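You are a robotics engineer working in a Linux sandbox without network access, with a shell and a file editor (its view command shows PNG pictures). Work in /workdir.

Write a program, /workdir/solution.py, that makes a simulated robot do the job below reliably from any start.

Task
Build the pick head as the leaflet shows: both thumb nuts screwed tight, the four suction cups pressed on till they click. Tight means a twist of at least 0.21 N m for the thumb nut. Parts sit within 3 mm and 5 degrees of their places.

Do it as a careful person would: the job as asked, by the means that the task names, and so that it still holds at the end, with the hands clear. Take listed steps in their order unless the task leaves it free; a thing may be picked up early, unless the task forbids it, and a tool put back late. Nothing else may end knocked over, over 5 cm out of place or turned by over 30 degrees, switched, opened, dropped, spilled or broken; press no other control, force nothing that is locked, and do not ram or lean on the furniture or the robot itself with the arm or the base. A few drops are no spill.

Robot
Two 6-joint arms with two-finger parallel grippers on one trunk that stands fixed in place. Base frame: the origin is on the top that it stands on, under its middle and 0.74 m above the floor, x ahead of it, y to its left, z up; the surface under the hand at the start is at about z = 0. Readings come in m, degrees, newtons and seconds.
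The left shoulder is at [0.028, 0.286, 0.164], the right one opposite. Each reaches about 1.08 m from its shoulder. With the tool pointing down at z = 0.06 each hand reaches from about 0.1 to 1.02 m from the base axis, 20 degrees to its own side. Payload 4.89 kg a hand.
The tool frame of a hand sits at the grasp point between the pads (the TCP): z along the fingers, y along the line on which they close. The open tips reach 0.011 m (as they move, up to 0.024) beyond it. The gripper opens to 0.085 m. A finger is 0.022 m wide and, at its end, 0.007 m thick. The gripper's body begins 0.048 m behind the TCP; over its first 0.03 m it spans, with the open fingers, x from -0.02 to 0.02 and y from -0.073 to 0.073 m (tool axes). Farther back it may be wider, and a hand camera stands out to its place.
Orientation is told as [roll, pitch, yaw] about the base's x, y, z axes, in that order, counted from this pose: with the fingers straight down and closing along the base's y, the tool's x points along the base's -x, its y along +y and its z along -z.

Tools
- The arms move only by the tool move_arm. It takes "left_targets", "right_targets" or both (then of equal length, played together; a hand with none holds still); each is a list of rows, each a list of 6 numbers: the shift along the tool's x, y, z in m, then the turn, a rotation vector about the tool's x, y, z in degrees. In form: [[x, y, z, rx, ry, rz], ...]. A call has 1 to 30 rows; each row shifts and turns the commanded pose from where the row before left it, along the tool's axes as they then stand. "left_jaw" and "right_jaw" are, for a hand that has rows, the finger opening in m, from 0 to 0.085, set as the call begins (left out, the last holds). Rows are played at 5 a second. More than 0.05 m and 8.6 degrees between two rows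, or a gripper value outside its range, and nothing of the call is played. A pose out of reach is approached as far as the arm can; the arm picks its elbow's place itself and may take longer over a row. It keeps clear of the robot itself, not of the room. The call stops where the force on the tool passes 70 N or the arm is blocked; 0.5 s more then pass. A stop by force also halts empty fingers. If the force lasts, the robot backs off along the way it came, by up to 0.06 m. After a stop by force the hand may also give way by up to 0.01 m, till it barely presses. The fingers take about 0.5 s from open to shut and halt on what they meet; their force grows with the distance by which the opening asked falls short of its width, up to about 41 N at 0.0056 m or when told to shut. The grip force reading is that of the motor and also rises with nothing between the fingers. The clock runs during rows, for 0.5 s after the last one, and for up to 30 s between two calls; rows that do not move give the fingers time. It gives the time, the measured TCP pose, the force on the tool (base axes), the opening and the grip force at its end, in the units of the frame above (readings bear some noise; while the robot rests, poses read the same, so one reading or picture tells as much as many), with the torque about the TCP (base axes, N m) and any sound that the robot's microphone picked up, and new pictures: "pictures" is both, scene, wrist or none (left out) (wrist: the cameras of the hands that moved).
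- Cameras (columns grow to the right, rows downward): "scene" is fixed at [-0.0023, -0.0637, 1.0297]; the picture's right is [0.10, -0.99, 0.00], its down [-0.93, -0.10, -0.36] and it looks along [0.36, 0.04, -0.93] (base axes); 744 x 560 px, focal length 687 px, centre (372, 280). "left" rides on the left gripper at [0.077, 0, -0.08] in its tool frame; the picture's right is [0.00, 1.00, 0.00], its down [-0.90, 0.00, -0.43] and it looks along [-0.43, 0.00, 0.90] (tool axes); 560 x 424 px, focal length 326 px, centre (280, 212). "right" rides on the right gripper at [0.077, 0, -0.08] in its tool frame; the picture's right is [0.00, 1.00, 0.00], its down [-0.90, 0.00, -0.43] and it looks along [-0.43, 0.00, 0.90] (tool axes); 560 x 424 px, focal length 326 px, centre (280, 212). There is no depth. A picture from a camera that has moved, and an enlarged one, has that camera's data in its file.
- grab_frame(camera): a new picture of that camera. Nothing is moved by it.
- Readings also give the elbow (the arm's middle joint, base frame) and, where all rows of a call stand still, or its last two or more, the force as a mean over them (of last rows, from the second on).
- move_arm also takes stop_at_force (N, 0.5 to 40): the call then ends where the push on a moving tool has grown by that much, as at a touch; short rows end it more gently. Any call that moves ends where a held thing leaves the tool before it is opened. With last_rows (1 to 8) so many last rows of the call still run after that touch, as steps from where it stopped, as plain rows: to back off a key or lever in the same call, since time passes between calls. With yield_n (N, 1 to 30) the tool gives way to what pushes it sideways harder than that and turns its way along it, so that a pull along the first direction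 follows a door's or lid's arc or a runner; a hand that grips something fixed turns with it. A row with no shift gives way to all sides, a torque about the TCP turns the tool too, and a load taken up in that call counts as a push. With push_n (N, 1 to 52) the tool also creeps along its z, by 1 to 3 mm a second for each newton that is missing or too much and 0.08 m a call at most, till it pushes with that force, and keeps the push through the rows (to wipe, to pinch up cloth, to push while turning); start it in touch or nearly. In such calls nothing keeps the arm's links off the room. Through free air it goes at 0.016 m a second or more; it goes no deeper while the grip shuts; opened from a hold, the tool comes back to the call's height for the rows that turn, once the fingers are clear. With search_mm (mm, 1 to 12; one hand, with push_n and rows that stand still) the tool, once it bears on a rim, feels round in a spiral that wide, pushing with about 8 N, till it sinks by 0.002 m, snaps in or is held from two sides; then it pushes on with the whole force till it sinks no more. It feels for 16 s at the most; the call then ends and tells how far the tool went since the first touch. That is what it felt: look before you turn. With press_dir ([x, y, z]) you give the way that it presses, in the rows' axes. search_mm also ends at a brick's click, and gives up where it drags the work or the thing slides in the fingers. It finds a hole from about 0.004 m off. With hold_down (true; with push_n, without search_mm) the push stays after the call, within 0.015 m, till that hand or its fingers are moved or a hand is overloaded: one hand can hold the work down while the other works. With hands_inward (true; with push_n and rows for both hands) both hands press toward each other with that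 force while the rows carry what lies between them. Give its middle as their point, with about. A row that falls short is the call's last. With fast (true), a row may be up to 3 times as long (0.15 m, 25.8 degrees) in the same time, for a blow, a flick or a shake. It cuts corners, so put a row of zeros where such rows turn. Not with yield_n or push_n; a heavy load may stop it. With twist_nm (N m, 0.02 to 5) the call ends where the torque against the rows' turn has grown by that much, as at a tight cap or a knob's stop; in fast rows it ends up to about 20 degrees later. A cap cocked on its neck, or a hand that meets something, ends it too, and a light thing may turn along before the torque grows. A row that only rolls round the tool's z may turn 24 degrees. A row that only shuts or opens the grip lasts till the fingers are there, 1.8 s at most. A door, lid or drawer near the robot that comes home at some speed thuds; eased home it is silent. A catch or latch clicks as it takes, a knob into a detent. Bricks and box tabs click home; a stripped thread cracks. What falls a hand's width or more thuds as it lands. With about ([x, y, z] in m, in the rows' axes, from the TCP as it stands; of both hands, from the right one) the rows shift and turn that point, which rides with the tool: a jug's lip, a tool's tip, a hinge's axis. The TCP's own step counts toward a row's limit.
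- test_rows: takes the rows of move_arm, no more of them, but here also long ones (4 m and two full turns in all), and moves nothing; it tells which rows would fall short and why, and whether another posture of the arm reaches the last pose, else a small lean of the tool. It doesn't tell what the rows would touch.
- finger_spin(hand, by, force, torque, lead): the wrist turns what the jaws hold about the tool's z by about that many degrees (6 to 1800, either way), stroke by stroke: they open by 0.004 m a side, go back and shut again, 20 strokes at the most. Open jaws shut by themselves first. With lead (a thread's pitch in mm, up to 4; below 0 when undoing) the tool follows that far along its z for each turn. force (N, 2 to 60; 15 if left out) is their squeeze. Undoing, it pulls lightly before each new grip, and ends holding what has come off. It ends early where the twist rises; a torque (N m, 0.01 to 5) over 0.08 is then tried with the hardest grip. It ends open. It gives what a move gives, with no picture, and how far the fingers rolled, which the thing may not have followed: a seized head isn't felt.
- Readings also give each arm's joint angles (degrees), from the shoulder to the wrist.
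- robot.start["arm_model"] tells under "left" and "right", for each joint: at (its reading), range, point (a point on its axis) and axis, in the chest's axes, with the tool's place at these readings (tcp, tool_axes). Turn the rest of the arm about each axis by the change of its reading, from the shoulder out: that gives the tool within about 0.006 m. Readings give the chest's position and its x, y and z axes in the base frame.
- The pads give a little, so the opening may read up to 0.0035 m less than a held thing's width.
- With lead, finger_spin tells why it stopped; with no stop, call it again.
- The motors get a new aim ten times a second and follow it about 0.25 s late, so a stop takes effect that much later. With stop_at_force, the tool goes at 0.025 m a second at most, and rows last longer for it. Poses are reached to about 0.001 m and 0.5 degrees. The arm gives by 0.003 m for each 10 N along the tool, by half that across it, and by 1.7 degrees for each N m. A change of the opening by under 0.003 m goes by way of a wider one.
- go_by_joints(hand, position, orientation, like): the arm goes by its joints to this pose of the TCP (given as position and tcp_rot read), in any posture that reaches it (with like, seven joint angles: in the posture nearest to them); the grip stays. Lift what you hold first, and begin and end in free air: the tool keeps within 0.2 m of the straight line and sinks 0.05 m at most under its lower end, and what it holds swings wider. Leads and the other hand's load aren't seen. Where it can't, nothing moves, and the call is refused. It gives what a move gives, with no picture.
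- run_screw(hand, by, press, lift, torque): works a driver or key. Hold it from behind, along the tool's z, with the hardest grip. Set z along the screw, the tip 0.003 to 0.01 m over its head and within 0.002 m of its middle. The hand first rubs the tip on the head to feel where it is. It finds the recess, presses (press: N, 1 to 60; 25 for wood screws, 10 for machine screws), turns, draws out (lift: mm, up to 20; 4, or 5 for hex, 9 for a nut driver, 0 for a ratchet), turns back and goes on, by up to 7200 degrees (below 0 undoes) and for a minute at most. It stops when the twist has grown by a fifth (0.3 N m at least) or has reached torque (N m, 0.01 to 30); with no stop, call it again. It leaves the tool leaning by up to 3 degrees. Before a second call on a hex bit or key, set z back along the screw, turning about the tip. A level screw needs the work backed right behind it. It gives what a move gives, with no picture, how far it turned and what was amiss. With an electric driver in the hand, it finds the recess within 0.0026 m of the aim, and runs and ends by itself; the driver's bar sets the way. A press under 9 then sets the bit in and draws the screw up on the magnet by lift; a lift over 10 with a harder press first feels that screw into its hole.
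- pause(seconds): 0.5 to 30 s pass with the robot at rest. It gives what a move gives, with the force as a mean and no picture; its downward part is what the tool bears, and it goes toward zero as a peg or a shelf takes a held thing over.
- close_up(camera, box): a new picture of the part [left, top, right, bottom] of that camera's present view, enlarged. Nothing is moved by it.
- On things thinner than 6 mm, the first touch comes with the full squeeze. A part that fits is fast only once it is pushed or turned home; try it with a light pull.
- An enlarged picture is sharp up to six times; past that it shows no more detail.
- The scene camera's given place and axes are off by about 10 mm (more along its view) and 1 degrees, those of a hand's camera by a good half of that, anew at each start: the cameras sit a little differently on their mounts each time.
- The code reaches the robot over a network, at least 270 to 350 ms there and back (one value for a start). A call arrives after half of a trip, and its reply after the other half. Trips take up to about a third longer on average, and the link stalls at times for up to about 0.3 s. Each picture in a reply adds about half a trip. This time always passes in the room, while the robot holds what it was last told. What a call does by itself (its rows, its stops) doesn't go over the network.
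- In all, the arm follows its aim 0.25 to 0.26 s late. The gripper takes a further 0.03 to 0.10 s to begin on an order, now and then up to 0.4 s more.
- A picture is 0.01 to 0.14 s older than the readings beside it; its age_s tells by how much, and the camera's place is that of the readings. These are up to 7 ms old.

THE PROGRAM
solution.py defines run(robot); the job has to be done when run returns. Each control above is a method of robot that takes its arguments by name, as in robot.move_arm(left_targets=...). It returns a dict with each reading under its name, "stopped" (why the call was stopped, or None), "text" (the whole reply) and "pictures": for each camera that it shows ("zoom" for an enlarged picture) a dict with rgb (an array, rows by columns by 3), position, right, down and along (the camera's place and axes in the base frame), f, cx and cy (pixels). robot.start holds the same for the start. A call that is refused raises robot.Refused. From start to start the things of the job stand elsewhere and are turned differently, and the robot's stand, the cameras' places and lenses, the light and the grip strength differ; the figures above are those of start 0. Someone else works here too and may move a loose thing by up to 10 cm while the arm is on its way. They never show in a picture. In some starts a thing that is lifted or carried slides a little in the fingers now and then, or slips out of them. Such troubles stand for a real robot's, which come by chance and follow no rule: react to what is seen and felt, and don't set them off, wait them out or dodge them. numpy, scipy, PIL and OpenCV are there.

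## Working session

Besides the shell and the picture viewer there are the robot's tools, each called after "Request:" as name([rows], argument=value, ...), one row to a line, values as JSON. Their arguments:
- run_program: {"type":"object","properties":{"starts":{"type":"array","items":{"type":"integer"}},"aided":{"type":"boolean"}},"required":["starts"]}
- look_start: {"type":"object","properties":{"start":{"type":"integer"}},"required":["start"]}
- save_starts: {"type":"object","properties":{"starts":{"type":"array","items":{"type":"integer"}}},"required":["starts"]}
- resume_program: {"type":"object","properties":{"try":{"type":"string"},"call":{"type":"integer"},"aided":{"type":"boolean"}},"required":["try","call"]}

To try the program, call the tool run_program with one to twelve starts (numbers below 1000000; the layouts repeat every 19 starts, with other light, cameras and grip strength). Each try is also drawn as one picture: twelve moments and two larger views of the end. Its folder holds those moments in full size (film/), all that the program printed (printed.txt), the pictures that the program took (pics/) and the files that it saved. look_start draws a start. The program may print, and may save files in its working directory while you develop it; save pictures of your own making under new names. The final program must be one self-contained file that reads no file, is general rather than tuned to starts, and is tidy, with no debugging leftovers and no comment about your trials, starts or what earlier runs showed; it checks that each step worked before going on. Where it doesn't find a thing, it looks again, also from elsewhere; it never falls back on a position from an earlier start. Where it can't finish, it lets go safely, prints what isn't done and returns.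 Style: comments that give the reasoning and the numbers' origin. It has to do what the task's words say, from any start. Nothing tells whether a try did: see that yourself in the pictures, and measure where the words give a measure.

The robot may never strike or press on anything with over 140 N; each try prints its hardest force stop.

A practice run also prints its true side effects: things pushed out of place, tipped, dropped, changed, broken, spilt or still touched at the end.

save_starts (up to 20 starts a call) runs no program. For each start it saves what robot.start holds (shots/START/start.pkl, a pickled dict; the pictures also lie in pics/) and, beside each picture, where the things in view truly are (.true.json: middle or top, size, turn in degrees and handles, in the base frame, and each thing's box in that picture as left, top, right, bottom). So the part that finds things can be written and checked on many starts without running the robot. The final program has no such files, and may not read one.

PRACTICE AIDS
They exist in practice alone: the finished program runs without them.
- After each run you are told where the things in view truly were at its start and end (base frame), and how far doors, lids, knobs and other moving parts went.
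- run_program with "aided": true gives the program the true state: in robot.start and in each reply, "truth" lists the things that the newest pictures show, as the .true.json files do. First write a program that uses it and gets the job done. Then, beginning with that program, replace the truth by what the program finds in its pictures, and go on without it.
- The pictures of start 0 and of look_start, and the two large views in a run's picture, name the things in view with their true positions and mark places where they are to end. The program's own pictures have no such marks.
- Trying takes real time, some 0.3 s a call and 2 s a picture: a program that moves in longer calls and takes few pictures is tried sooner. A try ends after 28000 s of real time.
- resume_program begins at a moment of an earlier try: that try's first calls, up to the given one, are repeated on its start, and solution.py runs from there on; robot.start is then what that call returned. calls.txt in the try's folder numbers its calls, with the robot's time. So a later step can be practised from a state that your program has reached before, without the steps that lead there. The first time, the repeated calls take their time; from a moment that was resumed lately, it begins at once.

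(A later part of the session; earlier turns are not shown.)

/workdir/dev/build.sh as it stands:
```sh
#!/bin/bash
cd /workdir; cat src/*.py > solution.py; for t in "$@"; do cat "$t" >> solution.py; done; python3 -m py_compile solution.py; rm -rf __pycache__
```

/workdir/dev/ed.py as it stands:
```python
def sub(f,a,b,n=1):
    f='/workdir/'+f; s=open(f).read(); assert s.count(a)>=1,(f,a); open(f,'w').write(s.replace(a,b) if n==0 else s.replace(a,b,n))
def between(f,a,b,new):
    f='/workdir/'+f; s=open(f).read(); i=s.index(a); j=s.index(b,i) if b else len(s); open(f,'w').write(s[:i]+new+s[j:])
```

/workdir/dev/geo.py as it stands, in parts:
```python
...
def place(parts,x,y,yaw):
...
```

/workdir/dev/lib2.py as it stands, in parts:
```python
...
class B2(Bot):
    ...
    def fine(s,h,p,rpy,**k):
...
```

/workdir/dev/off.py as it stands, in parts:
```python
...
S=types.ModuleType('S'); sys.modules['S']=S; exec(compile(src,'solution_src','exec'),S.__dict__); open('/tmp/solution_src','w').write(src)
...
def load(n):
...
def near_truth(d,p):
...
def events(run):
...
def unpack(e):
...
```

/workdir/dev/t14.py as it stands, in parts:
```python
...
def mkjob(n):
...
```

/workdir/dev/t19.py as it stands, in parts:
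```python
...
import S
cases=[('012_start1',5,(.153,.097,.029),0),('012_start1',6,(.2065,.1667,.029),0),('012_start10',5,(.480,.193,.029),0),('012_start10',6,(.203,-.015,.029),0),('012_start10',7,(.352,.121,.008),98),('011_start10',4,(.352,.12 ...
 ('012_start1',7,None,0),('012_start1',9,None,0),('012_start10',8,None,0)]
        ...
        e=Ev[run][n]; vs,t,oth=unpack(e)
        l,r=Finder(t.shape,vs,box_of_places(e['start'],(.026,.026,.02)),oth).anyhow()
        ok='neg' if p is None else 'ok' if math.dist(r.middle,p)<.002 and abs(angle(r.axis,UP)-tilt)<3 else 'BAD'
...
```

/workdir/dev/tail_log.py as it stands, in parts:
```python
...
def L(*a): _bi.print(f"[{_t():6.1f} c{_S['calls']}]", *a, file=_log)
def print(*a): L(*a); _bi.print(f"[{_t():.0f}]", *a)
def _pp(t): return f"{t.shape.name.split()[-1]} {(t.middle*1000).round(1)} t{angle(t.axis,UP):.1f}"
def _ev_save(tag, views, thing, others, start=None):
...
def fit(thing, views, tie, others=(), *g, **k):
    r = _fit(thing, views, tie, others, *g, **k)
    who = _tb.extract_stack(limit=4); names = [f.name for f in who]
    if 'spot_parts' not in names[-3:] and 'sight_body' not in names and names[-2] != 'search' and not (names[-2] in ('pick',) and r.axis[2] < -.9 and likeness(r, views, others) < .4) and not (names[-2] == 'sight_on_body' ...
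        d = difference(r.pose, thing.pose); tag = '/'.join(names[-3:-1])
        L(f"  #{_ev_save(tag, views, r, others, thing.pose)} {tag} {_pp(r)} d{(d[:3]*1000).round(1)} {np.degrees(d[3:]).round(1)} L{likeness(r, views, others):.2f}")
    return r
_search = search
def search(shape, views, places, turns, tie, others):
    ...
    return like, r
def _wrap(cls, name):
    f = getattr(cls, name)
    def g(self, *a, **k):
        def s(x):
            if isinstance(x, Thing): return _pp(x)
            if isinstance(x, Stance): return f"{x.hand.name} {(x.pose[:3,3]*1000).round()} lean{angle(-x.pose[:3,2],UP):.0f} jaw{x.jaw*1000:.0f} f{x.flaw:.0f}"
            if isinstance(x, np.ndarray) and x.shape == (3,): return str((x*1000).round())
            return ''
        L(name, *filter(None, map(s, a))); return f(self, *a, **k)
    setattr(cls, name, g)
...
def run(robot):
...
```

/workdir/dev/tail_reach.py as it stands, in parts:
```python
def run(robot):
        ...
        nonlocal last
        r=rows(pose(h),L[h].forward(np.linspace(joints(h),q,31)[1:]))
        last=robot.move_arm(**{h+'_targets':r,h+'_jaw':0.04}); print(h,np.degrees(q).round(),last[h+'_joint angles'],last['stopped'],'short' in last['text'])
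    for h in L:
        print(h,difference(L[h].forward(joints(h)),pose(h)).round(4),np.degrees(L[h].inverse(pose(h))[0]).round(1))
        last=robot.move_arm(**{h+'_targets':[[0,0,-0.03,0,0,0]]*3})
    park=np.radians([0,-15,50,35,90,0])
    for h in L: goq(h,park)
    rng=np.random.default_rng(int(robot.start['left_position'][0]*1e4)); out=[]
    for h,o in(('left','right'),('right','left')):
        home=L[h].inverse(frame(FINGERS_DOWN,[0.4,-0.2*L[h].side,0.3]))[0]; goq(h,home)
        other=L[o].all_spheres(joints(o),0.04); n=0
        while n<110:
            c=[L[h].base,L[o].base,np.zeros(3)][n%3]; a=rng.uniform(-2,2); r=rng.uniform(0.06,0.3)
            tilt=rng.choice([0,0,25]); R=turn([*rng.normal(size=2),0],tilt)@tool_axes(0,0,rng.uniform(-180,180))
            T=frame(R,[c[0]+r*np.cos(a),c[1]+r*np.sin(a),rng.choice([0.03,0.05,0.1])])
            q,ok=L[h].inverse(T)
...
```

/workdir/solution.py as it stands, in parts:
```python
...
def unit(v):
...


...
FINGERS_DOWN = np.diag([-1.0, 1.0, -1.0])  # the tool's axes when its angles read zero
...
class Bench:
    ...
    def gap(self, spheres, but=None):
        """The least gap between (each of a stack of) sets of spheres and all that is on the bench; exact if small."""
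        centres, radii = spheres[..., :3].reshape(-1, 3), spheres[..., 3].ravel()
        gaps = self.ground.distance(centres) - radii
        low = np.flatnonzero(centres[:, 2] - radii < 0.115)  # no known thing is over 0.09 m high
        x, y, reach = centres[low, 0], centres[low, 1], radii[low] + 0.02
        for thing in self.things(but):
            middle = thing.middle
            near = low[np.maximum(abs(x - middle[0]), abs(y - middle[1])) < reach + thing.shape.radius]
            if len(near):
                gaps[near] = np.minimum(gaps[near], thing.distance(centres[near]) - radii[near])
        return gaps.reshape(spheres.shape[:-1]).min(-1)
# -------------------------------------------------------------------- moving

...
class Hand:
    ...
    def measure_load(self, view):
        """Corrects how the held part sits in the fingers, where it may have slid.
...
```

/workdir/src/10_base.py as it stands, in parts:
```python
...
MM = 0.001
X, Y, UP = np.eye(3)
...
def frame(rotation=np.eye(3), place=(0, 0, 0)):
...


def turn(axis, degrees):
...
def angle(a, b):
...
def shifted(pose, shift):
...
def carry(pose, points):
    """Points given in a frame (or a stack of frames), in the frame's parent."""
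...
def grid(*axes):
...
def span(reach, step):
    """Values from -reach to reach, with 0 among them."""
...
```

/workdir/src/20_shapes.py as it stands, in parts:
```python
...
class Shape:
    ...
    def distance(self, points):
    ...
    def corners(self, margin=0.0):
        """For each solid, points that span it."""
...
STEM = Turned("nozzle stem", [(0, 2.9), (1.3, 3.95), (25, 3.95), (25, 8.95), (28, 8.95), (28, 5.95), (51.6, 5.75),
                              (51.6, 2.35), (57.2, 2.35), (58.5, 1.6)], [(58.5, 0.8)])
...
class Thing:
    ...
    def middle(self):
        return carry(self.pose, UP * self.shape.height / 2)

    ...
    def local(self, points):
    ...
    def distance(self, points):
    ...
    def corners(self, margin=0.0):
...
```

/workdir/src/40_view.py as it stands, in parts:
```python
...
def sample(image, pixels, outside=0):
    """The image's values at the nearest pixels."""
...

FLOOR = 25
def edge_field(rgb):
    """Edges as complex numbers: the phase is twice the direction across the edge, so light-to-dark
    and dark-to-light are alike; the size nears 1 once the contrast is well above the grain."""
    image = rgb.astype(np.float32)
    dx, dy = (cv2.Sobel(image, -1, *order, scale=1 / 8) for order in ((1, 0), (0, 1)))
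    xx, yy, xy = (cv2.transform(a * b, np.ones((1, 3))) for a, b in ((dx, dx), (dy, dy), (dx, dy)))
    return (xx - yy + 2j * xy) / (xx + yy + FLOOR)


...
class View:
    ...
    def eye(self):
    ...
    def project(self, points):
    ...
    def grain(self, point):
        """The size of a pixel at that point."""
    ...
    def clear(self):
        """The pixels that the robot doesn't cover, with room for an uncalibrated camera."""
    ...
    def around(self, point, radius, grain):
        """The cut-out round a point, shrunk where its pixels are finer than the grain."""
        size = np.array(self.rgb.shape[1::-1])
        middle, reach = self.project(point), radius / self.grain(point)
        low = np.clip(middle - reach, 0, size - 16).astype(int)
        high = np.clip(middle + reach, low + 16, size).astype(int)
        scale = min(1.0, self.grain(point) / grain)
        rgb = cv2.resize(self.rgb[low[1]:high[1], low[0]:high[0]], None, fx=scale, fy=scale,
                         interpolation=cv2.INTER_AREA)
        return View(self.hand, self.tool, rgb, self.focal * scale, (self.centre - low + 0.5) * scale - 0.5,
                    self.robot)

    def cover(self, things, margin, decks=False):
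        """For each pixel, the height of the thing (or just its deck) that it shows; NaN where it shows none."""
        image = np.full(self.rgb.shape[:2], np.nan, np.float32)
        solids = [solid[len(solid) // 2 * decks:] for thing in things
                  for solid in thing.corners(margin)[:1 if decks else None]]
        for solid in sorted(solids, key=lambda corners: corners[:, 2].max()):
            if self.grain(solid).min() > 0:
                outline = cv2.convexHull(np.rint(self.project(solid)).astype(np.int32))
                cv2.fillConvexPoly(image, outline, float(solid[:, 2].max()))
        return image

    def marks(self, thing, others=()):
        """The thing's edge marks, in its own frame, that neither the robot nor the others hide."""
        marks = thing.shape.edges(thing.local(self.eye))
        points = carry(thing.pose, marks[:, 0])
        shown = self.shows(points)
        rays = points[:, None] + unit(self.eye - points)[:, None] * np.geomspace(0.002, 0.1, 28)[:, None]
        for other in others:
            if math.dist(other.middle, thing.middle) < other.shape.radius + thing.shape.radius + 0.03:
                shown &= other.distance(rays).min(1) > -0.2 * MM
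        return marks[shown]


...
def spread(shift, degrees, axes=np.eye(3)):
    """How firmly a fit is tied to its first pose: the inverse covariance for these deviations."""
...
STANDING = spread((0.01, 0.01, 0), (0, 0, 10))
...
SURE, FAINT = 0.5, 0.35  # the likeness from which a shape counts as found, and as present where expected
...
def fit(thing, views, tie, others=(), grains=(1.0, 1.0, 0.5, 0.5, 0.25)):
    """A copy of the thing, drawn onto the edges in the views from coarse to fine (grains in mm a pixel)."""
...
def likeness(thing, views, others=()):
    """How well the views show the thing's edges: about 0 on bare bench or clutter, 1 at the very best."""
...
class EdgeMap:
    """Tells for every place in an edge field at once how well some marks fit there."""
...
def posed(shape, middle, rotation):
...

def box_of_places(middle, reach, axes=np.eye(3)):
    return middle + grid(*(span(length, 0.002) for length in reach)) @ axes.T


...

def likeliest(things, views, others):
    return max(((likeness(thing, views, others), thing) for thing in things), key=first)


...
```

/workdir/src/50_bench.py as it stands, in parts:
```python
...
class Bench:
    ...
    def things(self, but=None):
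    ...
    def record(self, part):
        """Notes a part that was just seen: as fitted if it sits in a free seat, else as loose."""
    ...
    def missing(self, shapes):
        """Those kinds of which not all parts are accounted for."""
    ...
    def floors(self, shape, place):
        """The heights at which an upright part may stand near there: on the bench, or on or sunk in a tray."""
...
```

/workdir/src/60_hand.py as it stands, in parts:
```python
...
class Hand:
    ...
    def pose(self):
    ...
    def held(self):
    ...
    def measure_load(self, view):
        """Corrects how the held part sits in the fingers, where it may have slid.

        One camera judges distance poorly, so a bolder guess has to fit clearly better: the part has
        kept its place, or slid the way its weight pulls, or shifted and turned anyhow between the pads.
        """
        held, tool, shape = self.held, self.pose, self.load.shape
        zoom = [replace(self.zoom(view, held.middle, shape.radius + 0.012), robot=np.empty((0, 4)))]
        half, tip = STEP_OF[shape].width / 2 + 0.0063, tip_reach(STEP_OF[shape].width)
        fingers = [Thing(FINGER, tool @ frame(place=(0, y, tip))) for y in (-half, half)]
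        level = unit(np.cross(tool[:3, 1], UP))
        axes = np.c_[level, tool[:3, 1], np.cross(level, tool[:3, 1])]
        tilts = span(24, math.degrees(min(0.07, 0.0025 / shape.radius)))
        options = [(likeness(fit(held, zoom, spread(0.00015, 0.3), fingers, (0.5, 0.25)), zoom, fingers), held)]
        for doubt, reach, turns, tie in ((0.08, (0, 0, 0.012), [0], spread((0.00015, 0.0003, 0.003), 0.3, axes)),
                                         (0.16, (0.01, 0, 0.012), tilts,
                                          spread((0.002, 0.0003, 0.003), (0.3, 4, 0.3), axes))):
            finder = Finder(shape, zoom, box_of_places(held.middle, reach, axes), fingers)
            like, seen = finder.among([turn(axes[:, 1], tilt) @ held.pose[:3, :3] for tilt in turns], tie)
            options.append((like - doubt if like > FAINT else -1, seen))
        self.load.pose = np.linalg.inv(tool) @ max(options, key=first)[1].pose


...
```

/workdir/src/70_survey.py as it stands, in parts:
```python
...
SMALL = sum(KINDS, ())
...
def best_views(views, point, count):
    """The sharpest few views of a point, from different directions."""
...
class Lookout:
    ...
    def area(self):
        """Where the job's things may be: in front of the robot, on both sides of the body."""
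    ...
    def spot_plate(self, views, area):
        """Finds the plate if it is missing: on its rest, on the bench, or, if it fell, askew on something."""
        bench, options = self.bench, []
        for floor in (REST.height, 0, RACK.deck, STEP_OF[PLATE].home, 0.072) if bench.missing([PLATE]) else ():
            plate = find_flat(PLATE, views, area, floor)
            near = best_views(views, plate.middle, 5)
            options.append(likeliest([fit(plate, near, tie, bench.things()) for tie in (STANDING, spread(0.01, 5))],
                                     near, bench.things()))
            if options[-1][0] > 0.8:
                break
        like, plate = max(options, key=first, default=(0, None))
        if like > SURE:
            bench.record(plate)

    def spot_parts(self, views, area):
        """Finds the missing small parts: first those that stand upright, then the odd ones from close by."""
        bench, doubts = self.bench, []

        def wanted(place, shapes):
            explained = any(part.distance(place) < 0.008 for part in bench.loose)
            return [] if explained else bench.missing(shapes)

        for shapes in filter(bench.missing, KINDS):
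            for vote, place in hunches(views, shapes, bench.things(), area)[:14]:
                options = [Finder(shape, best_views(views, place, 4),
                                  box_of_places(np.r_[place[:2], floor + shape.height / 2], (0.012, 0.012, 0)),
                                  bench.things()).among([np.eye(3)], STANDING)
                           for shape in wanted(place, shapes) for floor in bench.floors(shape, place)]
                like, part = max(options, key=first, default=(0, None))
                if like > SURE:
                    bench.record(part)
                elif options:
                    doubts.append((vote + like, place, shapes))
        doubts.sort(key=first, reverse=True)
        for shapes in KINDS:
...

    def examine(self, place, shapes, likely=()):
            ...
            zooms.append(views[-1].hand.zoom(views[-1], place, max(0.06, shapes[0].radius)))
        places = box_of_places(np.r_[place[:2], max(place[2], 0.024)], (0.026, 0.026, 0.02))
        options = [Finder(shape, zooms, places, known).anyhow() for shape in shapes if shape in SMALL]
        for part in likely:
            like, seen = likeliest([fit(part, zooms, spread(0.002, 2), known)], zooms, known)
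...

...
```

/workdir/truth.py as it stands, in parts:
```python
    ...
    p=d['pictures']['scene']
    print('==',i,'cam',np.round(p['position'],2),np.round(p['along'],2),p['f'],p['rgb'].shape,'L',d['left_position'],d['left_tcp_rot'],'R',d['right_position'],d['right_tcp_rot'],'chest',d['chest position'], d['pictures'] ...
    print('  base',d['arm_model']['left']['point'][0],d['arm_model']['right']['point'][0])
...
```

```bash
cd /workdir/dev; export OMP_NUM_THREADS=1; python3 - <<'E'
from ed import *
f='src/40_view.py'
between(f,'def box_of_places','def likeliest','''def shifts(reach, axes=np.eye(3)):
    """Shifts in steps of 2 mm, up to the reach along each of the axes."""
    return grid(*(span(length, 0.002) for length in reach)) @ axes.T


class Finder:
    """Searches the views for a part, within a radius of a place."""

    def __init__(self, views, place, radius, others):
        self.views, self.others = views, others
        self.cuts = [view.around(place, radius, 1.1 * MM) for view in views]
        self.maps = [EdgeMap(edge_field(cut.rgb) * cut.clear, radius / 2 / cut.grain(place)) for cut in self.cuts]

    def slid(self, guess, moves):
        """The guess, shifted by that one of the moves which suits the edges best; with its score."""
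        scores, middle = np.zeros(len(moves)), guess.middle
        for cut, edges in zip(self.cuts, self.maps):
            marks = cut.project(carry(guess.pose, guess.shape.edges(guess.local(cut.eye)))) - cut.project(middle)
            scores += sample(edges.scores(marks), cut.project(middle + moves))
        return scores.max(), Thing(guess.shape, shifted(guess.pose, moves[scores.argmax()]))

    def leaders(self, guesses, moves, count):
        """The best few of the slid guesses that differ from each other."""
        chosen = []
        for _, thing in sorted((self.slid(guess, moves) for guess in guesses), key=first, reverse=True):
            if len(chosen) < count and all(angle(thing.axis, other.axis) > 15
                                           or math.dist(thing.middle, other.middle) > 0.005 for other in chosen):
                chosen.append(thing)
        return chosen

    def among(self, guesses, moves, tie, count=2):
        """The best fit that these guesses lead to, with its likeness."""
        fits = [fit(start, self.views, tie, self.others) for start in self.leaders(guesses, moves, count)]
        return likeliest(fits, self.views, self.others)

    def anyhow(self, shape, spots):
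        """Tries every way that a turned part may rest at about these spots, from coarse to fine."""
        step, guesses = math.degrees(0.007 / shape.radius), []  # its ends move by 7 mm
        for tilt in 90 + span(90, 90 / round(90 / step)):
            depth = -(shape.corners() @ turn(Y, tilt)[2]).min() + shape.height / 2 * math.cos(math.radians(tilt))
            for yaw in np.linspace(0, 360, round(360 * math.sin(math.radians(tilt)) / step) or 1, endpoint=False):
                guesses += [posed(shape, spot + depth * UP, turn(UP, yaw) @ turn(Y, tilt)) for spot in spots]
        guesses, moves = self.leaders(guesses, shifts((0.028, 0.028, 0.006)), 14), shifts((0.004,) * 3)
        for tilt in (step / 2, step / 4):
            nods = [np.eye(3), *(turn(turn(UP, yaw) @ X, tilt) for yaw in range(0, 360, 60))]
            guesses = [self.leaders([posed(shape, guess.middle, guess.pose[:3, :3] @ nod) for nod in nods], moves, 1)[0]
                       for guess in guesses]
        return self.among(guesses, moves, spread(0.005, 8), 6)


''')
between('src/60_hand.py',"        tilts = span(24","        self.load.pose = np.linalg.inv(tool)",'''        tilted = [posed(shape, held.middle, turn(axes[:, 1], tilt) @ held.pose[:3, :3])
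                  for tilt in span(24, math.degrees(min(0.07, 0.0025 / shape.radius)))]
        finder = Finder(zoom, held.middle, shape.radius + 0.012, fingers)
        kept = likeness(fit(held, zoom, spread(0.00015, 0.3), fingers, (0.5, 0.25)), zoom, fingers), held
        slid = finder.among([held], shifts((0, 0, 0.012), axes), spread((0.00015, 0.0003, 0.003), 0.3, axes))
        turned = finder.among(tilted, shifts((0.01, 0, 0.012), axes), spread((0.002, 0.0003, 0.003), (0.3, 4, 0.3), axes))
        options = [kept, *((like - doubt, seen) for (like, seen), doubt in ((slid, 0.08), (turned, 0.16)) if like > FAINT)]
''')
f='src/70_survey.py'
between(f,'''                options = [Finder(shape''','''                like, part = max(options''','''                if not wanted(place, shapes):
                    continue
                finder = Finder(best_views(views, place, 4), place, 0.07, bench.things())
                like, part = max((finder.among([Thing(shape, frame(place=np.r_[place[:2], floor]))],
                                               shifts((0.012, 0.012, 0)), STANDING)
                                  for shape in bench.missing(shapes) for floor in bench.floors(shape, place)), key=first)
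''')
sub(f,'''                like, part = max(options, key=first, default=(0, None))
                if like > SURE:
                    bench.record(part)
                elif options:''','''                if like > SURE:
                    bench.record(part)
                else:''')
between(f,'''        places = box_of_places''','''        for part in likely:''','''        # A part rests on the bench or, near another thing, anywhere up to that thing's top.
        top = max([0, *(thing.corners()[..., 2].max() for thing in known if thing.distance(place) < 0.02)])
        spots = [np.r_[place[:2], z] for z in np.arange(0, top + 0.006, 0.012) if -0.06 < z - place[2] < 0.015]
        finder = Finder(zooms, place, 0.07, known)
        options = [finder.anyhow(shape, spots) for shape in shapes if shape in SMALL]
''')
sub('dev/t19.py',"l,r=Finder(t.shape,vs,box_of_places(e['start'],(.026,.026,.02)),oth).anyhow()","place=e['start']; top = max([0, *(thing.corners()[..., 2].max() for thing in oth if thing.distance(place) < 0.02)]); spots = [np.r_[place[:2], z] for z in np.arange(0, top + 0.006, 0.012) if -0.06 < z - place[2] < 0.015]; l,r=Finder(vs,place,.07,oth).anyhow(t.shape,spots); o.append(len(spots))")
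E
timeout 500 python3 t19.py 25 10 4
```

```text
25.0 1 ok0.62 1 ok0.62 1 ok0.55 1 ok0.64 1 ok0.59 3 ok0.46 1 ok0.88 5 neg0.34 5 neg0.30 5 neg0.32 41
10.0 1 ok0.67 1 ok0.67 1 ok0.63 1 ok0.67 1 ok0.63 3 ok0.59 1 ok0.90 5 neg0.38 5 neg0.32 5 neg0.35 47
4.0 1 ok0.70 1 ok0.70 1 ok0.68 1 ok0.69 1 ok0.66 3 ok0.61 1 ok0.92 5 neg0.34 5 neg0.33 5 neg0.38 53
```

```bash
cd /workdir/dev; export OMP_NUM_THREADS=1; cat > t14b.py <<'E'
from t14 import *
import S
S.FLOOR=float(sys.argv[1])
for n in (0,1,2,3,4,7,10,11,16,17,18):
    J,d=mkjob(n); B=J.bench; t0=time.time(); ex=[]; Ls={}
    J.lookout.examine=lambda p,s: ex.append(s[0].name[-4:]+str((p*1000).round().astype(int))+("*" if near_truth(d,p)[1]<.03 else ""))
    J.lookout.spot_parts(d['V'],J.lookout.area()); o=[]
    for p in B.loose[1:]:
        t,dist=near_truth(d,p.middle); e=(p.middle-t['centre'])*1000; l=likeness(p,best_views(d['V'],p.middle,4),B.things(but=p))
        if t['name']!=p.shape.name or abs(e).max()>1.6 or t['tilt']: o.append(f"{p.shape.name}/{t['name']} {e.round(1)} t{t['tilt']} L{l:.2f}")
        else: Ls.setdefault(p.shape.name[-4:],[]).append(l)
    print(n,len(B.loose)-1,f'{time.time()-t0:.1f}s',{k:round(float(min(v)),2) for k,v in Ls.items()},*o,*ex)
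E
timeout 500 python3 t14b.py 8
```

```text
0 14 15.3s {' nut': 0.89, 'bush': 0.84, ' cup': 0.6, 'stem': 0.51}
1 14 16.0s {' nut': 0.91, 'bush': 0.87, ' cup': 0.62, 'stem': 0.54}
2 14 17.8s {' nut': 0.92, 'bush': 0.86, ' cup': 0.68, 'stem': 0.59}
3 13 22.1s {'bush': 0.86, ' nut': 0.93, ' cup': 0.65, 'stem': 0.51} stem[285 150  52]* stem[264 228  40] stem[267 312  40] stem[267 270  40] stem[261 183  40]
4 12 19.7s {'bush': 0.81, ' nut': 0.87, ' cup': 0.57, 'stem': 0.57} stem[318 207  40]* stem[369 300   8]* stem[219 264  40] stem[222 306  40] stem[219 180  40]
7 12 24.8s {' nut': 0.9, 'bush': 0.79, ' cup': 0.59, 'stem': 0.55}  cup[ 237 -314    8]* stem[381 244  52]* stem[270 136  40] stem[ 513 -155    8] stem[270 178  40] stem[270 220  40]
10 13 22.0s {' nut': 0.91, 'bush': 0.84, ' cup': 0.69, 'stem': 0.56} stem[360 120   8]* stem[258 177  40] stem[252 222  40] stem[249 264  40] stem[246 306  40]
11 12 17.0s {' nut': 0.87, 'bush': 0.84, ' cup': 0.6, 'stem': 0.48} stem[390 201  28]* stem[285 213  40]* stem[288 171  40] stem[288 255  40] stem[288 297  40]
16 13 13.6s {'bush': 0.87, ' nut': 0.9, ' cup': 0.62, 'stem': 0.55}  nut[ 186 -285    8]*
17 14 14.4s {' nut': 0.89, 'bush': 0.87, ' cup': 0.67, 'stem': 0.51}
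18 12 20.8s {' nut': 0.89, 'bush': 0.88, ' cup': 0.54, 'stem': 0.61} stem[150 292  40]* stem[342 367   8]* stem[279 -62  40] stem[279 262  40] stem[279 -26  40]
```

```bash
cd /workdir/dev; export OMP_NUM_THREADS=1; python3 - <<'E'
from ed import *
sub('src/40_view.py',"(xx + yy + FLOOR)","(xx + yy + 8)")
sub('src/40_view.py',"FLOOR = 25\n","")
sub('src/40_view.py',"the size nears 1 once the contrast is well above the grain.","the size nears 1 once the contrast is well above the grain,\n    whose energy is 1 to 2.")
from t14 import *
import cProfile,pstats
J,d=mkjob(10); J.lookout.examine=lambda p,s: None
cProfile.run("J.lookout.spot_parts(d['V'],J.lookout.area())",'/tmp/p'); pstats.Stats('/tmp/p').sort_stats('cumtime').print_stats(22)
E
```

```text
Mon Dec 21 21:00:04 2026    /tmp/p

         2027862 function calls (2025802 primitive calls) in 25.205 seconds

   Ordered by: cumulative time
   List reduced from 347 to 22 due to restriction <22>

   ncalls  tottime  percall  cumtime  percall filename:lineno(function)
        1    0.000    0.000   25.206   25.206 {built-in method builtins.exec}
        1    0.000    0.000   25.206   25.206 <string>:1(<module>)
        1    0.002    0.002   25.206   25.206 solution_src:1306(spot_parts)
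  1290/24    0.002    0.000   15.239    0.635 {built-in method builtins.max}
       70    0.001    0.000   15.238    0.218 solution_src:1319(<genexpr>)
       46    0.002    0.000   15.196    0.330 solution_src:722(among)
       46    0.036    0.001   12.867    0.280 solution_src:628(fit)
     1092    0.433    0.000    8.694    0.008 solution_src:548(marks)
        3    0.179    0.060    5.899    1.966 solution_src:1176(hunches)
     1203    3.516    0.003    4.894    0.004 solution_src:505(clear)
     1500    0.023    0.000    4.848    0.003 solution_src:518(shows)
      230    0.308    0.001    4.000    0.017 solution_src:612(solve)
    11814    3.522    0.000    3.610    0.000 solution_src:496(project)
        1    0.710    0.710    3.343    3.343 solution_src:777(carve)
     2882    0.024    0.000    2.783    0.001 solution_src:262(distance)
     3640    0.417    0.000    2.709    0.001 solution_src:600(equations)
     2882    0.660    0.000    2.203    0.001 solution_src:172(distance)
     2136    1.621    0.001    1.963    0.001 solution_src:445(sample)
       46    0.000    0.000    1.695    0.037 solution_src:742(likeliest)
       92    0.001    0.000    1.694    0.018 solution_src:743(<genexpr>)
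       46    0.009    0.000    1.693    0.037 solution_src:639(likeness)
```

```bash
cd /workdir/dev; export OMP_NUM_THREADS=1; python3 - <<'E'
from ed import *
f='src/40_view.py'
between(f,'''        rgb = cv2.resize(self.rgb[low''','''    def cover(''','''        rgb, clear = (cv2.resize(image[low[1]:high[1], low[0]:high[0]], None, fx=scale, fy=scale,
                                 interpolation=cv2.INTER_AREA) for image in (self.rgb, self.clear.view(np.uint8)))
        cut = replace(self, rgb=rgb, focal=self.focal * scale, centre=(self.centre - low + 0.5) * scale - 0.5)
        cut.clear = clear > 0
        return cut

''')
between(f,'''        rays = points[:, None] + unit(self.eye''','''        return marks[shown]''','''        middle = thing.middle
        for other in others:
            if math.dist(other.middle, middle) < other.shape.radius + thing.shape.radius + 0.03:
                rays = points[:, None] + unit(self.eye - points)[:, None] * np.geomspace(0.002, 0.1, 28)[:, None]
                shown &= other.distance(rays).min(1) > -0.2 * MM
''')
sub('src/20_shapes.py',"        return carry(self.pose, UP * self.shape.height / 2)","        return self.pose[:3, 3] + self.axis * (self.shape.height / 2)")
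f='dev/tail_log.py'
between(f,"_search = search","def _wrap",'''_among = Finder.among
def among(self, guesses, moves, tie, count=2):
    like, r = _among(self, guesses, moves, tie, count); who = _tb.extract_stack(limit=2)[0].name
    if who == 'measure_load':
        g = guesses[len(guesses) // 2]; L(f"      guess {len(guesses)} d{((r.middle - g.middle) * 1000).round(1)} t{angle(r.axis, g.axis):.1f} L{like:.2f}")
    elif who == 'anyhow':
        L(f"  #{_ev_save('search', self.views, r, self.others, r.middle)} search {_pp(r)} L{like:.2f}")
    elif like > .45: L(f"  spot {_pp(r)} L{like:.2f}")
    return like, r
Finder.among = among
np.set_printoptions(suppress=True)
''')
sub(f,"'spot_parts' not in names[-3:] and 'sight_body' not in names and names[-2] != 'search'","'among' not in names[-3:] and 'sight_body' not in names")
from t14 import *
import cProfile,pstats
J,d=mkjob(10); J.lookout.examine=lambda p,s: None
t0=time.time(); J.lookout.spot_parts(d['V'],J.lookout.area()); print(time.time()-t0,len(J.bench.loose))
# smoke test of measure_load on a recorded view
e=events('011_start1')[28]; vs,t,o=unpack(e); h=J.hands[0]; T=vs[0].tool
h.readings['left_position']=T[:3,3]; h.readings['left_tcp_rot']=Rotation.from_matrix(T[:3,:3]@FINGERS_DOWN).as_euler('xyz',degrees=True)
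h.zoom=lambda *a: vs[0]
for dz in (0,.004):
    h.load=Thing(STEM,np.linalg.inv(T)@posed(STEM,e['start']+dz*UP,np.eye(3)).pose); t0=time.time(); h.measure_load(None); print((h.held.middle-e['start'])*1000,time.time()-t0)
E
cd ..; dev/build.sh dev/tail_log.py; python3 -m pyflakes solution.py 2>&1 | head
```

```text
17.701160430908203 14
[0. 0. 0.] 0.3346524238586426
[-0.1224 -0.0471 -0.0865] 0.32513856887817383
python3.13: No module named pyflakes
```

Request:
run_program(starts=[1,10])

```text
start 1: the program ran to its end; ended at 944 s after 336 calls; force stops 0; side effects: none; picture: runs/013_start1/film.png
truly, at the start (base frame, m): guide bush middle [0.444, 0.158, 0.014], turned -66.0 degrees; nozzle stem middle [0.153, 0.097, 0.029], turned -98.0 degrees; guide bush middle [0.194, 0.041, 0.014], turned 53.0 degrees; nozzle stem middle [0.206, 0.167, 0.029], turned -49.0 degrees; guide bush middle [0.432, 0.247, 0.014], turned -104.0 degrees; guide bush middle [0.415, 0.344, 0.014], turned 32.0 degrees; nozzle stem middle [0.373, 0.113, 0.029], turned -22.0 degrees; keeper plate middle [0.426, -0.023, 0.018], turned -86.0 degrees; suction cup middle [0.357, 0.031, 0.009], turned -35.0 degrees; suction cup middle [0.483, -0.231, 0.009], turned -79.0 degrees; suction cup middle [0.343, -0.149, 0.009], turned -14.0 degrees; suction cup middle [0.126, -0.205, 0.019], turned 134.0 degrees; thumb nut middle [0.191, -0.296, 0.017], turned 14.0 degrees; thumb nut middle [0.524, -0.222, 0.007], turned -97.0 degrees; leaflet middle [0.583, 0.045, 0.133], turned -92.0 degrees; red plug-in card middle [0.39, 0.478, 0.028], turned 0.0 degrees
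truly, at the end (base frame, m): nozzle stem middle [0.277, -0.015, 0.049], turned -156.0 degrees; nozzle stem middle [0.277, 0.021, 0.049], turned -43.0 degrees; nozzle stem middle [0.277, -0.051, 0.049], turned -47.0 degrees; nozzle stem middle [0.278, 0.057, 0.049], turned -10.0 degrees; keeper plate middle [0.278, 0.003, 0.053], turned -90.0 degrees; suction cup middle [0.278, 0.057, 0.081], turned -44.0 degrees; suction cup middle [0.277, 0.021, 0.081], turned -59.0 degrees; suction cup middle [0.277, -0.051, 0.081], turned -31.0 degrees; suction cup middle [0.277, -0.015, 0.081], turned 114.0 degrees; thumb nut middle [0.277, -0.097, 0.064], turned 18.0 degrees; thumb nut middle [0.278, 0.103, 0.064], turned -161.0 degrees
[944] fitted 15 real 1393 cpu 65 calls 336

start 10: the program ran to its end; ended at 603 s after 327 calls; force stops 0; side effects: none; picture: runs/013_start10/film.png
truly, at the start (base frame, m): guide bush middle [0.369, 0.214, 0.014], turned -52.0 degrees; nozzle stem middle [0.48, 0.193, 0.029], turned -176.0 degrees; guide bush middle [0.399, 0.149, 0.014], turned 83.0 degrees; nozzle stem middle [0.142, 0.216, 0.029], turned 144.0 degrees; guide bush middle [0.219, 0.193, 0.014], turned 27.0 degrees; nozzle stem middle [0.352, 0.121, 0.008], turned 104.0 degrees; guide bush middle [0.453, 0.242, 0.014], turned -12.0 degrees; nozzle stem middle [0.203, -0.015, 0.029], turned -121.0 degrees; keeper plate middle [0.4, 0.005, 0.018], turned -90.0 degrees; suction cup middle [0.442, 0.0, 0.009], turned -115.0 degrees; suction cup middle [0.351, 0.063, 0.009], turned 176.0 degrees; suction cup middle [0.107, -0.14, 0.009], turned -9.0 degrees; thumb nut middle [0.396, -0.178, 0.007], turned 136.0 degrees; thumb nut middle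 [0.098, -0.083, 0.007], turned 66.0 degrees; leaflet middle [0.59, -0.059, 0.133], turned -96.0 degrees; plate rest middle [0.4, 0.005, 0.007], turned -90.0 degrees
truly, at the end (base frame, m): guide bush middle [0.374, 0.199, 0.009], turned -9.0 degrees; nozzle stem middle [0.48, 0.193, 0.029], turned -176.0 degrees; guide bush middle [0.28, 0.059, 0.032], turned 30.0 degrees; nozzle stem middle [0.142, 0.216, 0.029], turned 144.0 degrees; guide bush middle [0.28, -0.049, 0.032], turned -24.0 degrees; nozzle stem middle [0.352, 0.121, 0.008], turned 104.0 degrees; guide bush middle [0.461, 0.261, 0.014], turned -12.0 degrees; nozzle stem middle [0.203, -0.015, 0.029], turned -121.0 degrees; keeper plate middle [0.4, 0.005, 0.018], turned -90.0 degrees; suction cup middle [0.442, 0.0, 0.009], turned -115.0 degrees; suction cup middle [0.351, 0.063, 0.009], turned 176.0 degrees; suction cup middle [0.107, -0.14, 0.009], turned -9.0 degrees; suction cup middle [0.319, -0.395, 0.009], turned 81.0 degrees; thumb nut middle [0.396, -0.178, 0.007], turned 136.0 degrees; thumb nut middle [0.098, -0.083, 0.007], turned 66.0 degrees
[244] setback: the right arm stopped: stopped in row 1 (right hand): the held thing left the tool; the commanded pose is now the measured one
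[594] stopped: too many setbacks
[602] fitted 2 real 730 cpu 86 calls 327
```

```bash
cd /workdir
grep -v "track_body\|guess\|spot " runs/013_start1/log.txt | sed -n '/pick plate/,$p' | cut -c1-250
```

```text
[ 364.7 c184] pick plate [425.9 -23.2  17.9] t0.3 right [426. -23.  32.] lean0 jaw37 f4
[ 369.6 c187]   #50 pick/confirm plate [425.8 -23.2  17.9] t0.3 d[-0.1  0.   0. ] [-0.  -0.  -0.1] L0.98
[ 372.3 c189]     move_arm r {'stop_at_force': 6} at [426.  -23.7  31.6] [-0.3, 0.0, -85.6] op37.7 F[-0.2, 0.7, 0.7] T-0.05
[ 376.5 c190]     move_arm r {'right_jaw': 0.0} at [425.9 -23.7  31.8] [-0.3, 0.1, -85.6] op29.9 F[0.5, 0.2, 1.3] T0.01
[ 379.1 c191] insert
[ 381.1 c194]   #51 approach/measure_load plate [280.6   6.5 117.5] t0.1 d[ 0.   0.1 -0.1] [ 0.2  0.  -0.1] L0.88
[ 384.1 c196]     move_arm r {'stop_at_force': 6} at [280.4   5.2  88.2] [-0.1, 0.0, -90.0] op29.9 F[-0.5, 0.7, -2.1] T-0.01 stopped in row 5 (right hand): the force on the tool changed by as much as was asked; the commanded pose now lies on the row'
[ 386.0 c197]     move_arm r {'push_n': 12, 'search_mm': 3} at [279.9   2.9  65.3] [-0.3, 0.3, -89.4] op29.9 F[-6.4, 1.6, 8.4] T-0.68 the right tool went since the first touch: [-0.0005, -0.0025, -0.0011]
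[ 404.9 c197] release right [279.   6.  67.] lean0 jaw42 f0
[ 409.4 c202]   #54 check_seat/sight_on_body plate [279.6   3.1  52.7] t0.2 d[ 0.7 -0.3 -0.3] [-0.1  0.2  0. ] L0.95
[ 409.4 c202] pick nut [ 191.1 -296.1   17. ] t0.0 left [ 191. -296.   36.] lean0 jaw40 f8
[ 425.7 c207]   #55 pick/confirm nut [ 191.4 -296.5   17. ] t0.0 d[ 0.3 -0.4 -0. ] [  0.   -0.  -12.9] L0.86
[ 425.7 c207]   #56 g/pick nut [ 191.4 -298.5   17. ] t180.0 d[ 0. -2.  0.] [-0.   0.   5.6] L0.43
[ 428.7 c209]     move_arm l {'stop_at_force': 6} at [ 192.5 -297.4   35.7] [-0.1, -0.1, -81.4] op40.1 F[-0.3, 0.2, -0.3] T-0.01
[ 433.0 c210]     move_arm l {'left_jaw': 0.0} at [ 192.3 -297.4   36. ] [-0.1, -0.1, -81.5] op28.0 F[-0.5, -1.0, -0.1] T-0.01
[ 435.5 c211] insert
[ 438.0 c214]   #57 approach/measure_load nut [278.5 -97.6 134.4] t0.4 d[ 0.1  0.2 -0.2] [ 0.  0. -0.] L0.78
[ 441.4 c216]     move_arm l {'stop_at_force': 6} at [279.5 -97.3  89.9] [-0.2, -0.1, -60.0] op27.7 F[0.0, -0.3, -0.3] T0.01 stopped in row 4 (left hand): the force on the tool changed by as much as was asked; the commanded pose now lies on the row's
[ 443.4 c216] release left [279. -97.  90.] lean0 jaw40 f0
[ 447.6 c221]   #60 check_seat/sight_on_body nut [279.1 -96.7  70.8] t0.2 d[ 0.   0.  -0.2] [ 0.1  0.1 -0. ] L0.85
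[ 447.6 c221] pick nut [ 523.9 -221.6    7. ] t0.0 right [ 524. -222.   26.] lean0 jaw35 f6
[ 461.0 c225]   #61 pick/confirm nut [ 523.8 -221.8    7. ] t0.0 d[-0.1 -0.2 -0. ] [ -0.    0.  -11.6] L0.84
[ 461.0 c225]   #62 g/pick nut [ 525.5 -221.     7. ] t180.0 d[1.7 0.9 0. ] [ 0.  -0.   4.6] L0.44
[ 461.0 c225]   #63 pick/confirm cup [ 483.1 -231.5    8.9] t0.0 d[ 0.4 -0.7 -0. ] [-0.   0.  -4.7] L0.92
[ 464.0 c227]     move_arm r {'stop_at_force': 6} at [ 524.8 -220.    24.9] [0.2, 0.2, 29.6] op39.6 F[-0.4, 0.8, 0.9] T-0.01
[ 468.2 c228]     move_arm r {'right_jaw': 0.0} at [ 524.8 -219.9   24.8] [0.2, 0.2, 29.6] op27.6 F[0.0, 0.5, -0.2] T0.01
[ 470.7 c229] insert
[ 475.7 c232]   #64 approach/measure_load nut [277.1 104.8 136.4] t0.1 d[ 0.1 -0.1 -0. ] [ 0.1  0.1 -0. ] L0.71
[ 478.8 c234]     move_arm r {'stop_at_force': 6} at [280.7 103.3  88.4] [0.0, 0.2, -14.9] op27.6 F[-0.2, 0.4, 0.2] T0.0 stopped in row 3 (right hand): the force on the tool changed by as much as was asked; the commanded pose now lies on the row's li
[ 480.6 c234] release right [281. 103.  89.] lean0 jaw40 f0
[ 484.8 c239]   #67 check_seat/sight_on_body nut [278.8 104.   71. ] t0.3 d[ 0.1 -0.1 -0. ] [ 0.1  0.2 -0. ] L0.84
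[ 484.8 c239] tighten
[ 491.1 c243]     move_arm r {'stop_at_force': 6} at [279.2 -95.8  90.1] [0.0, 0.1, 30.1] op35.4 F[0.4, 0.2, 0.3] T0.02
[ 493.1 c244]     finger_spin r {'by': 1800, 'lead': 1.25, 'torque': 0.32} at [278.3 -95.8  85.9] [-0.5, -0.2, -120.0] op42.4 F[-0.7, 1.1, 0.4] T0.01 fingers rolled: 1050.0 strokes: 7
[ 554.1 c245]     finger_spin r {'by': 1800, 'lead': 1.25, 'torque': 0.32} at [277.8 -96.1  81.2] [-0.2, -0.2, -120.2] op41.1 F[0.3, 0.4, -0.4] T-0.02 fingers rolled: 1080.0 strokes: 7
[ 624.2 c246]     finger_spin r {'by': 1800, 'lead': 1.25, 'torque': 0.32} at [277.4 -96.1  80.8] [0.3, 0.2, 60.2] op41.1 F[-0.3, -0.3, -0.8] T0.0 fingers rolled: 41.0 strokes: 2 stopped: the twist at the wrist rose to the torque asked for
[ 648.3 c250]   #70 tighten/sight_on_body nut [277.1 -96.7  63.9] t0.1 d[ 0.  -0.1 -0.1] [ 0.  -0.1  0. ] L0.80
[ 648.3 c250] tighten
[ 653.8 c254]     move_arm r {'stop_at_force': 6} at [278.6 104.5  90.3] [0.0, 0.0, 59.6] op36.1 F[0.3, -0.4, -1.2] T-0.01
[ 655.9 c255]     finger_spin r {'by': 1800, 'lead': 1.25, 'torque': 0.32} at [278.9 103.   87. ] [-0.1, 0.3, -100.6] op42.2 F[-0.9, -0.6, -0.6] T-0.01 fingers rolled: 1060.0 strokes: 7
[ 716.1 c256]     finger_spin r {'by': 1800, 'lead': 1.25, 'torque': 0.32} at [278.2 103.9  83.4] [0.6, 0.1, -100.6] op41.1 F[0.1, 0.0, 0.0] T-0.01 fingers rolled: 1080.0 strokes: 7
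[ 785.1 c257]     finger_spin r {'by': 1800, 'lead': 1.25, 'torque': 0.32} at [277.9 103.4  84.1] [-0.5, -0.1, 90.0] op41.8 F[-0.6, 0.2, -0.8] T0.04 fingers rolled: 41.0 strokes: 2 stopped: the twist at the wrist rose to the torque asked for
[ 809.7 c261]   #73 tighten/sight_on_body nut [277.8 103.3  64.2] t0.1 d[-0.1 -0.1  0.2] [ 0.1 -0.  -0. ] L0.72
[ 809.7 c261] pick cup [357.2  30.7   8.9] t0.0 right [357.  31.  27.] lean0 jaw30 f4
[ 813.9 c264]   #74 pick/confirm cup [357.5  30.8   8.9] t0.0 d[0.4 0.  0. ] [-0.   0.  -3.5] L0.82
[ 813.9 c264]   #75 g/pick cup [358.3  32.1   8.9] t180.0 d[0.8 1.4 0. ] [-0. -0. -0.] L0.42
[ 817.0 c266]     move_arm r {'stop_at_force': 6} at [357.7  32.1  26.3] [0.1, 0.1, 64.9] op29.5 F[-0.2, 0.3, -0.8] T0.0
[ 821.2 c267]     move_arm r {'right_jaw': 0.0} at [357.5  32.1  26.1] [0.1, 0.1, 64.9] op16.2 F[-0.2, -0.3, 0.0] T-0.01
[ 823.8 c268] insert
[ 825.9 c271]   #76 approach/measure_load cup [277.4  56.7 144.9] t0.1 d[-0.1 -0.  -0. ] [0. 0. 0.] L0.64
[ 829.0 c273]     move_arm r {'stop_at_force': 6} at [278.2  59.1  98.7] [-0.1, 0.0, 59.9] op16.2 F[-0.1, 0.7, 2.5] T0.02
[ 830.5 c274]     move_arm r {'push_n': 12, 'search_mm': 3} at [278.2  58.7  97.6] [-0.3, -0.1, 59.9] op16.2 F[0.6, 0.0, 1.9] T-0.01 the right tool went since the first touch: [-0.0002, -0.0005, -0.0007] heard: snap stopped in row 3 (right hand): it 
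[ 832.4 c274] release right [278.  59.  98.] lean0 jaw30 f0
[ 836.7 c279]   #79 check_seat/sight_on_body cup [277.8  57.5  80.5] t0.5 d[-0.   0.1 -0.4] [-0.5  0.2 -0. ] L0.86
[ 836.7 c279] pick cup [ 343.5 -148.8    8.9] t0.0 right [ 343. -149.   27.] lean0 jaw30 f4
[ 841.8 c282]   #80 pick/confirm cup [ 343.3 -148.8    8.9] t0.0 d[-0.1 -0.  -0. ] [ 0.   0.  -9.5] L0.86
[ 841.8 c282]   #81 g/pick cup [ 344.9 -148.8    8.9] t180.0 d[ 1.5  0.  -0. ] [-0.   0.  -0.1] L0.48
[ 844.8 c284]     move_arm r {'stop_at_force': 6} at [ 343.4 -147.7   25.5] [0.0, 0.1, -0.1] op29.4 F[0.1, 0.3, 0.0] T0.03
[ 849.0 c285]     move_arm r {'right_jaw': 0.0} at [ 343.3 -147.7   25.5] [0.0, 0.1, -0.1] op16.4 F[0.0, 0.5, 0.2] T0.0
[ 851.5 c286] insert
[ 853.7 c289]   #82 approach/measure_load cup [276.3 -50.3 146.4] t0.2 d[-0.3  0.1 -0.2] [-0.1 -0.1  0. ] L0.64
[ 856.9 c291]     move_arm r {'stop_at_force': 6} at [276.4 -50.5  98.6] [-0.1, 0.0, -15.0] op16.4 F[1.8, 0.1, 1.3] T-0.01
[ 858.5 c292]     move_arm r {'push_n': 12, 'search_mm': 3} at [277.6 -51.   97.6] [0.1, 0.1, -15.0] op16.4 F[0.4, 0.3, 0.1] T-0.01 the right tool went since the first touch: [0.0007, -0.0004, -0.0009] heard: snap stopped in row 3 (right hand): it sa
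[ 860.7 c292] release right [277. -50.  98.] lean0 jaw30 f0
[ 864.9 c297]   #85 check_seat/sight_on_body cup [277.3 -50.5  80.7] t0.4 d[ 0.1  0.1 -0.2] [-0.   0.4 -0. ] L0.77
[ 864.9 c297] pick cup [ 125.4 -205.8   18.9] t0.0 left [ 125. -206.   37.] lean0 jaw30 f4
[ 880.6 c302]   #86 pick/confirm cup [ 125.6 -205.6   18.9] t0.0 d[0.2 0.2 0. ] [ 0.  -0.  -3.2] L0.77
[ 883.1 c304]     move_arm l {'stop_at_force': 6} at [ 125.4 -206.2   37.8] [0.1, 0.1, -100.6] op30.1 F[0.2, 0.7, -0.5] T0.03
[ 887.4 c305]     move_arm l {'left_jaw': 0.0} at [ 125.4 -206.2   37.8] [0.1, 0.1, -100.1] op16.6 F[1.3, 0.9, 0.2] T0.01
[ 889.9 c306] insert
[ 892.7 c309]   #87 approach/measure_load cup [276.4 -15.9 145.2] t0.4 d[ 0.2 -0.1 -0.1] [ 0.1  0.2 -0. ] L0.58
[ 895.8 c311]     move_arm l {'stop_at_force': 6} at [276.8 -15.  100.4] [0.2, 0.0, -120.2] op16.6 F[2.6, -3.2, -0.1] T0.02 heard: snap
[ 897.2 c311] release left [277. -15. 100.] lean0 jaw30 f0
[ 901.3 c316]   #90 check_seat/sight_on_body cup [277.3 -15.1  81. ] t0.5 d[ 0.3 -0.2  0.1] [ 0.5 -0.1 -0. ] L0.79
[ 901.3 c316] pick cup [ 483.1 -231.5    8.9] t0.0 right [ 483. -231.   27.] lean0 jaw30 f4
[ 913.3 c320]   #91 pick/confirm cup [ 483.  -231.4    8.9] t0.0 d[-0.1  0.1 -0. ] [ 0.   0.  -9.9] L0.86
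[ 913.3 c320]   #92 g/pick cup [ 483.3 -232.9    8.9] t180.0 d[ 0.3 -1.5 -0. ] [-0.   0.   0.7] L0.46
[ 916.2 c322]     move_arm r {'stop_at_force': 6} at [ 484.3 -231.9   27. ] [0.1, -0.1, -79.4] op30.4 F[0.5, 0.2, 0.9] T0.0
[ 920.4 c323]     move_arm r {'right_jaw': 0.0} at [ 484.3 -231.9   27.1] [0.1, -0.1, -79.4] op16.9 F[0.0, 0.4, 0.1] T0.03
[ 922.9 c324] insert
[ 926.3 c327]   #93 approach/measure_load cup [276.6  19.7 144. ] t0.2 d[-0. -0. -0.] [-0.1 -0.  -0. ] L0.60
[ 929.2 c329]     move_arm r {'stop_at_force': 6} at [277.3  19.9 105.3] [0.0, -0.2, -59.8] op16.9 F[0.3, 0.2, -0.1] T0.0 stopped in row 3 (right hand): the force on the tool changed by as much as was asked; the commanded pose now lies on the row's l
[ 930.8 c330]     move_arm r {'push_n': 12, 'search_mm': 3} at [277.7  20.6  99.2] [0.3, -0.3, -59.8] op16.9 F[0.0, -0.3, 0.4] T-0.03 the right tool went since the first touch: [0.0001, 0.0002, -0.0007] heard: snap stopped in row 3 (right hand): it s
[ 933.0 c330] release right [278.  21.  99.] lean0 jaw30 f0
[ 937.2 c335]   #96 check_seat/sight_on_body cup [277.4  20.9  81. ] t0.4 d[-0.1 -0.2  0.1] [ 0.4  0.2 -0. ] L0.76
[ 937.2 c335] finish
[ 943.5 c336] fitted 15 real 1393 cpu 65 calls 336
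```

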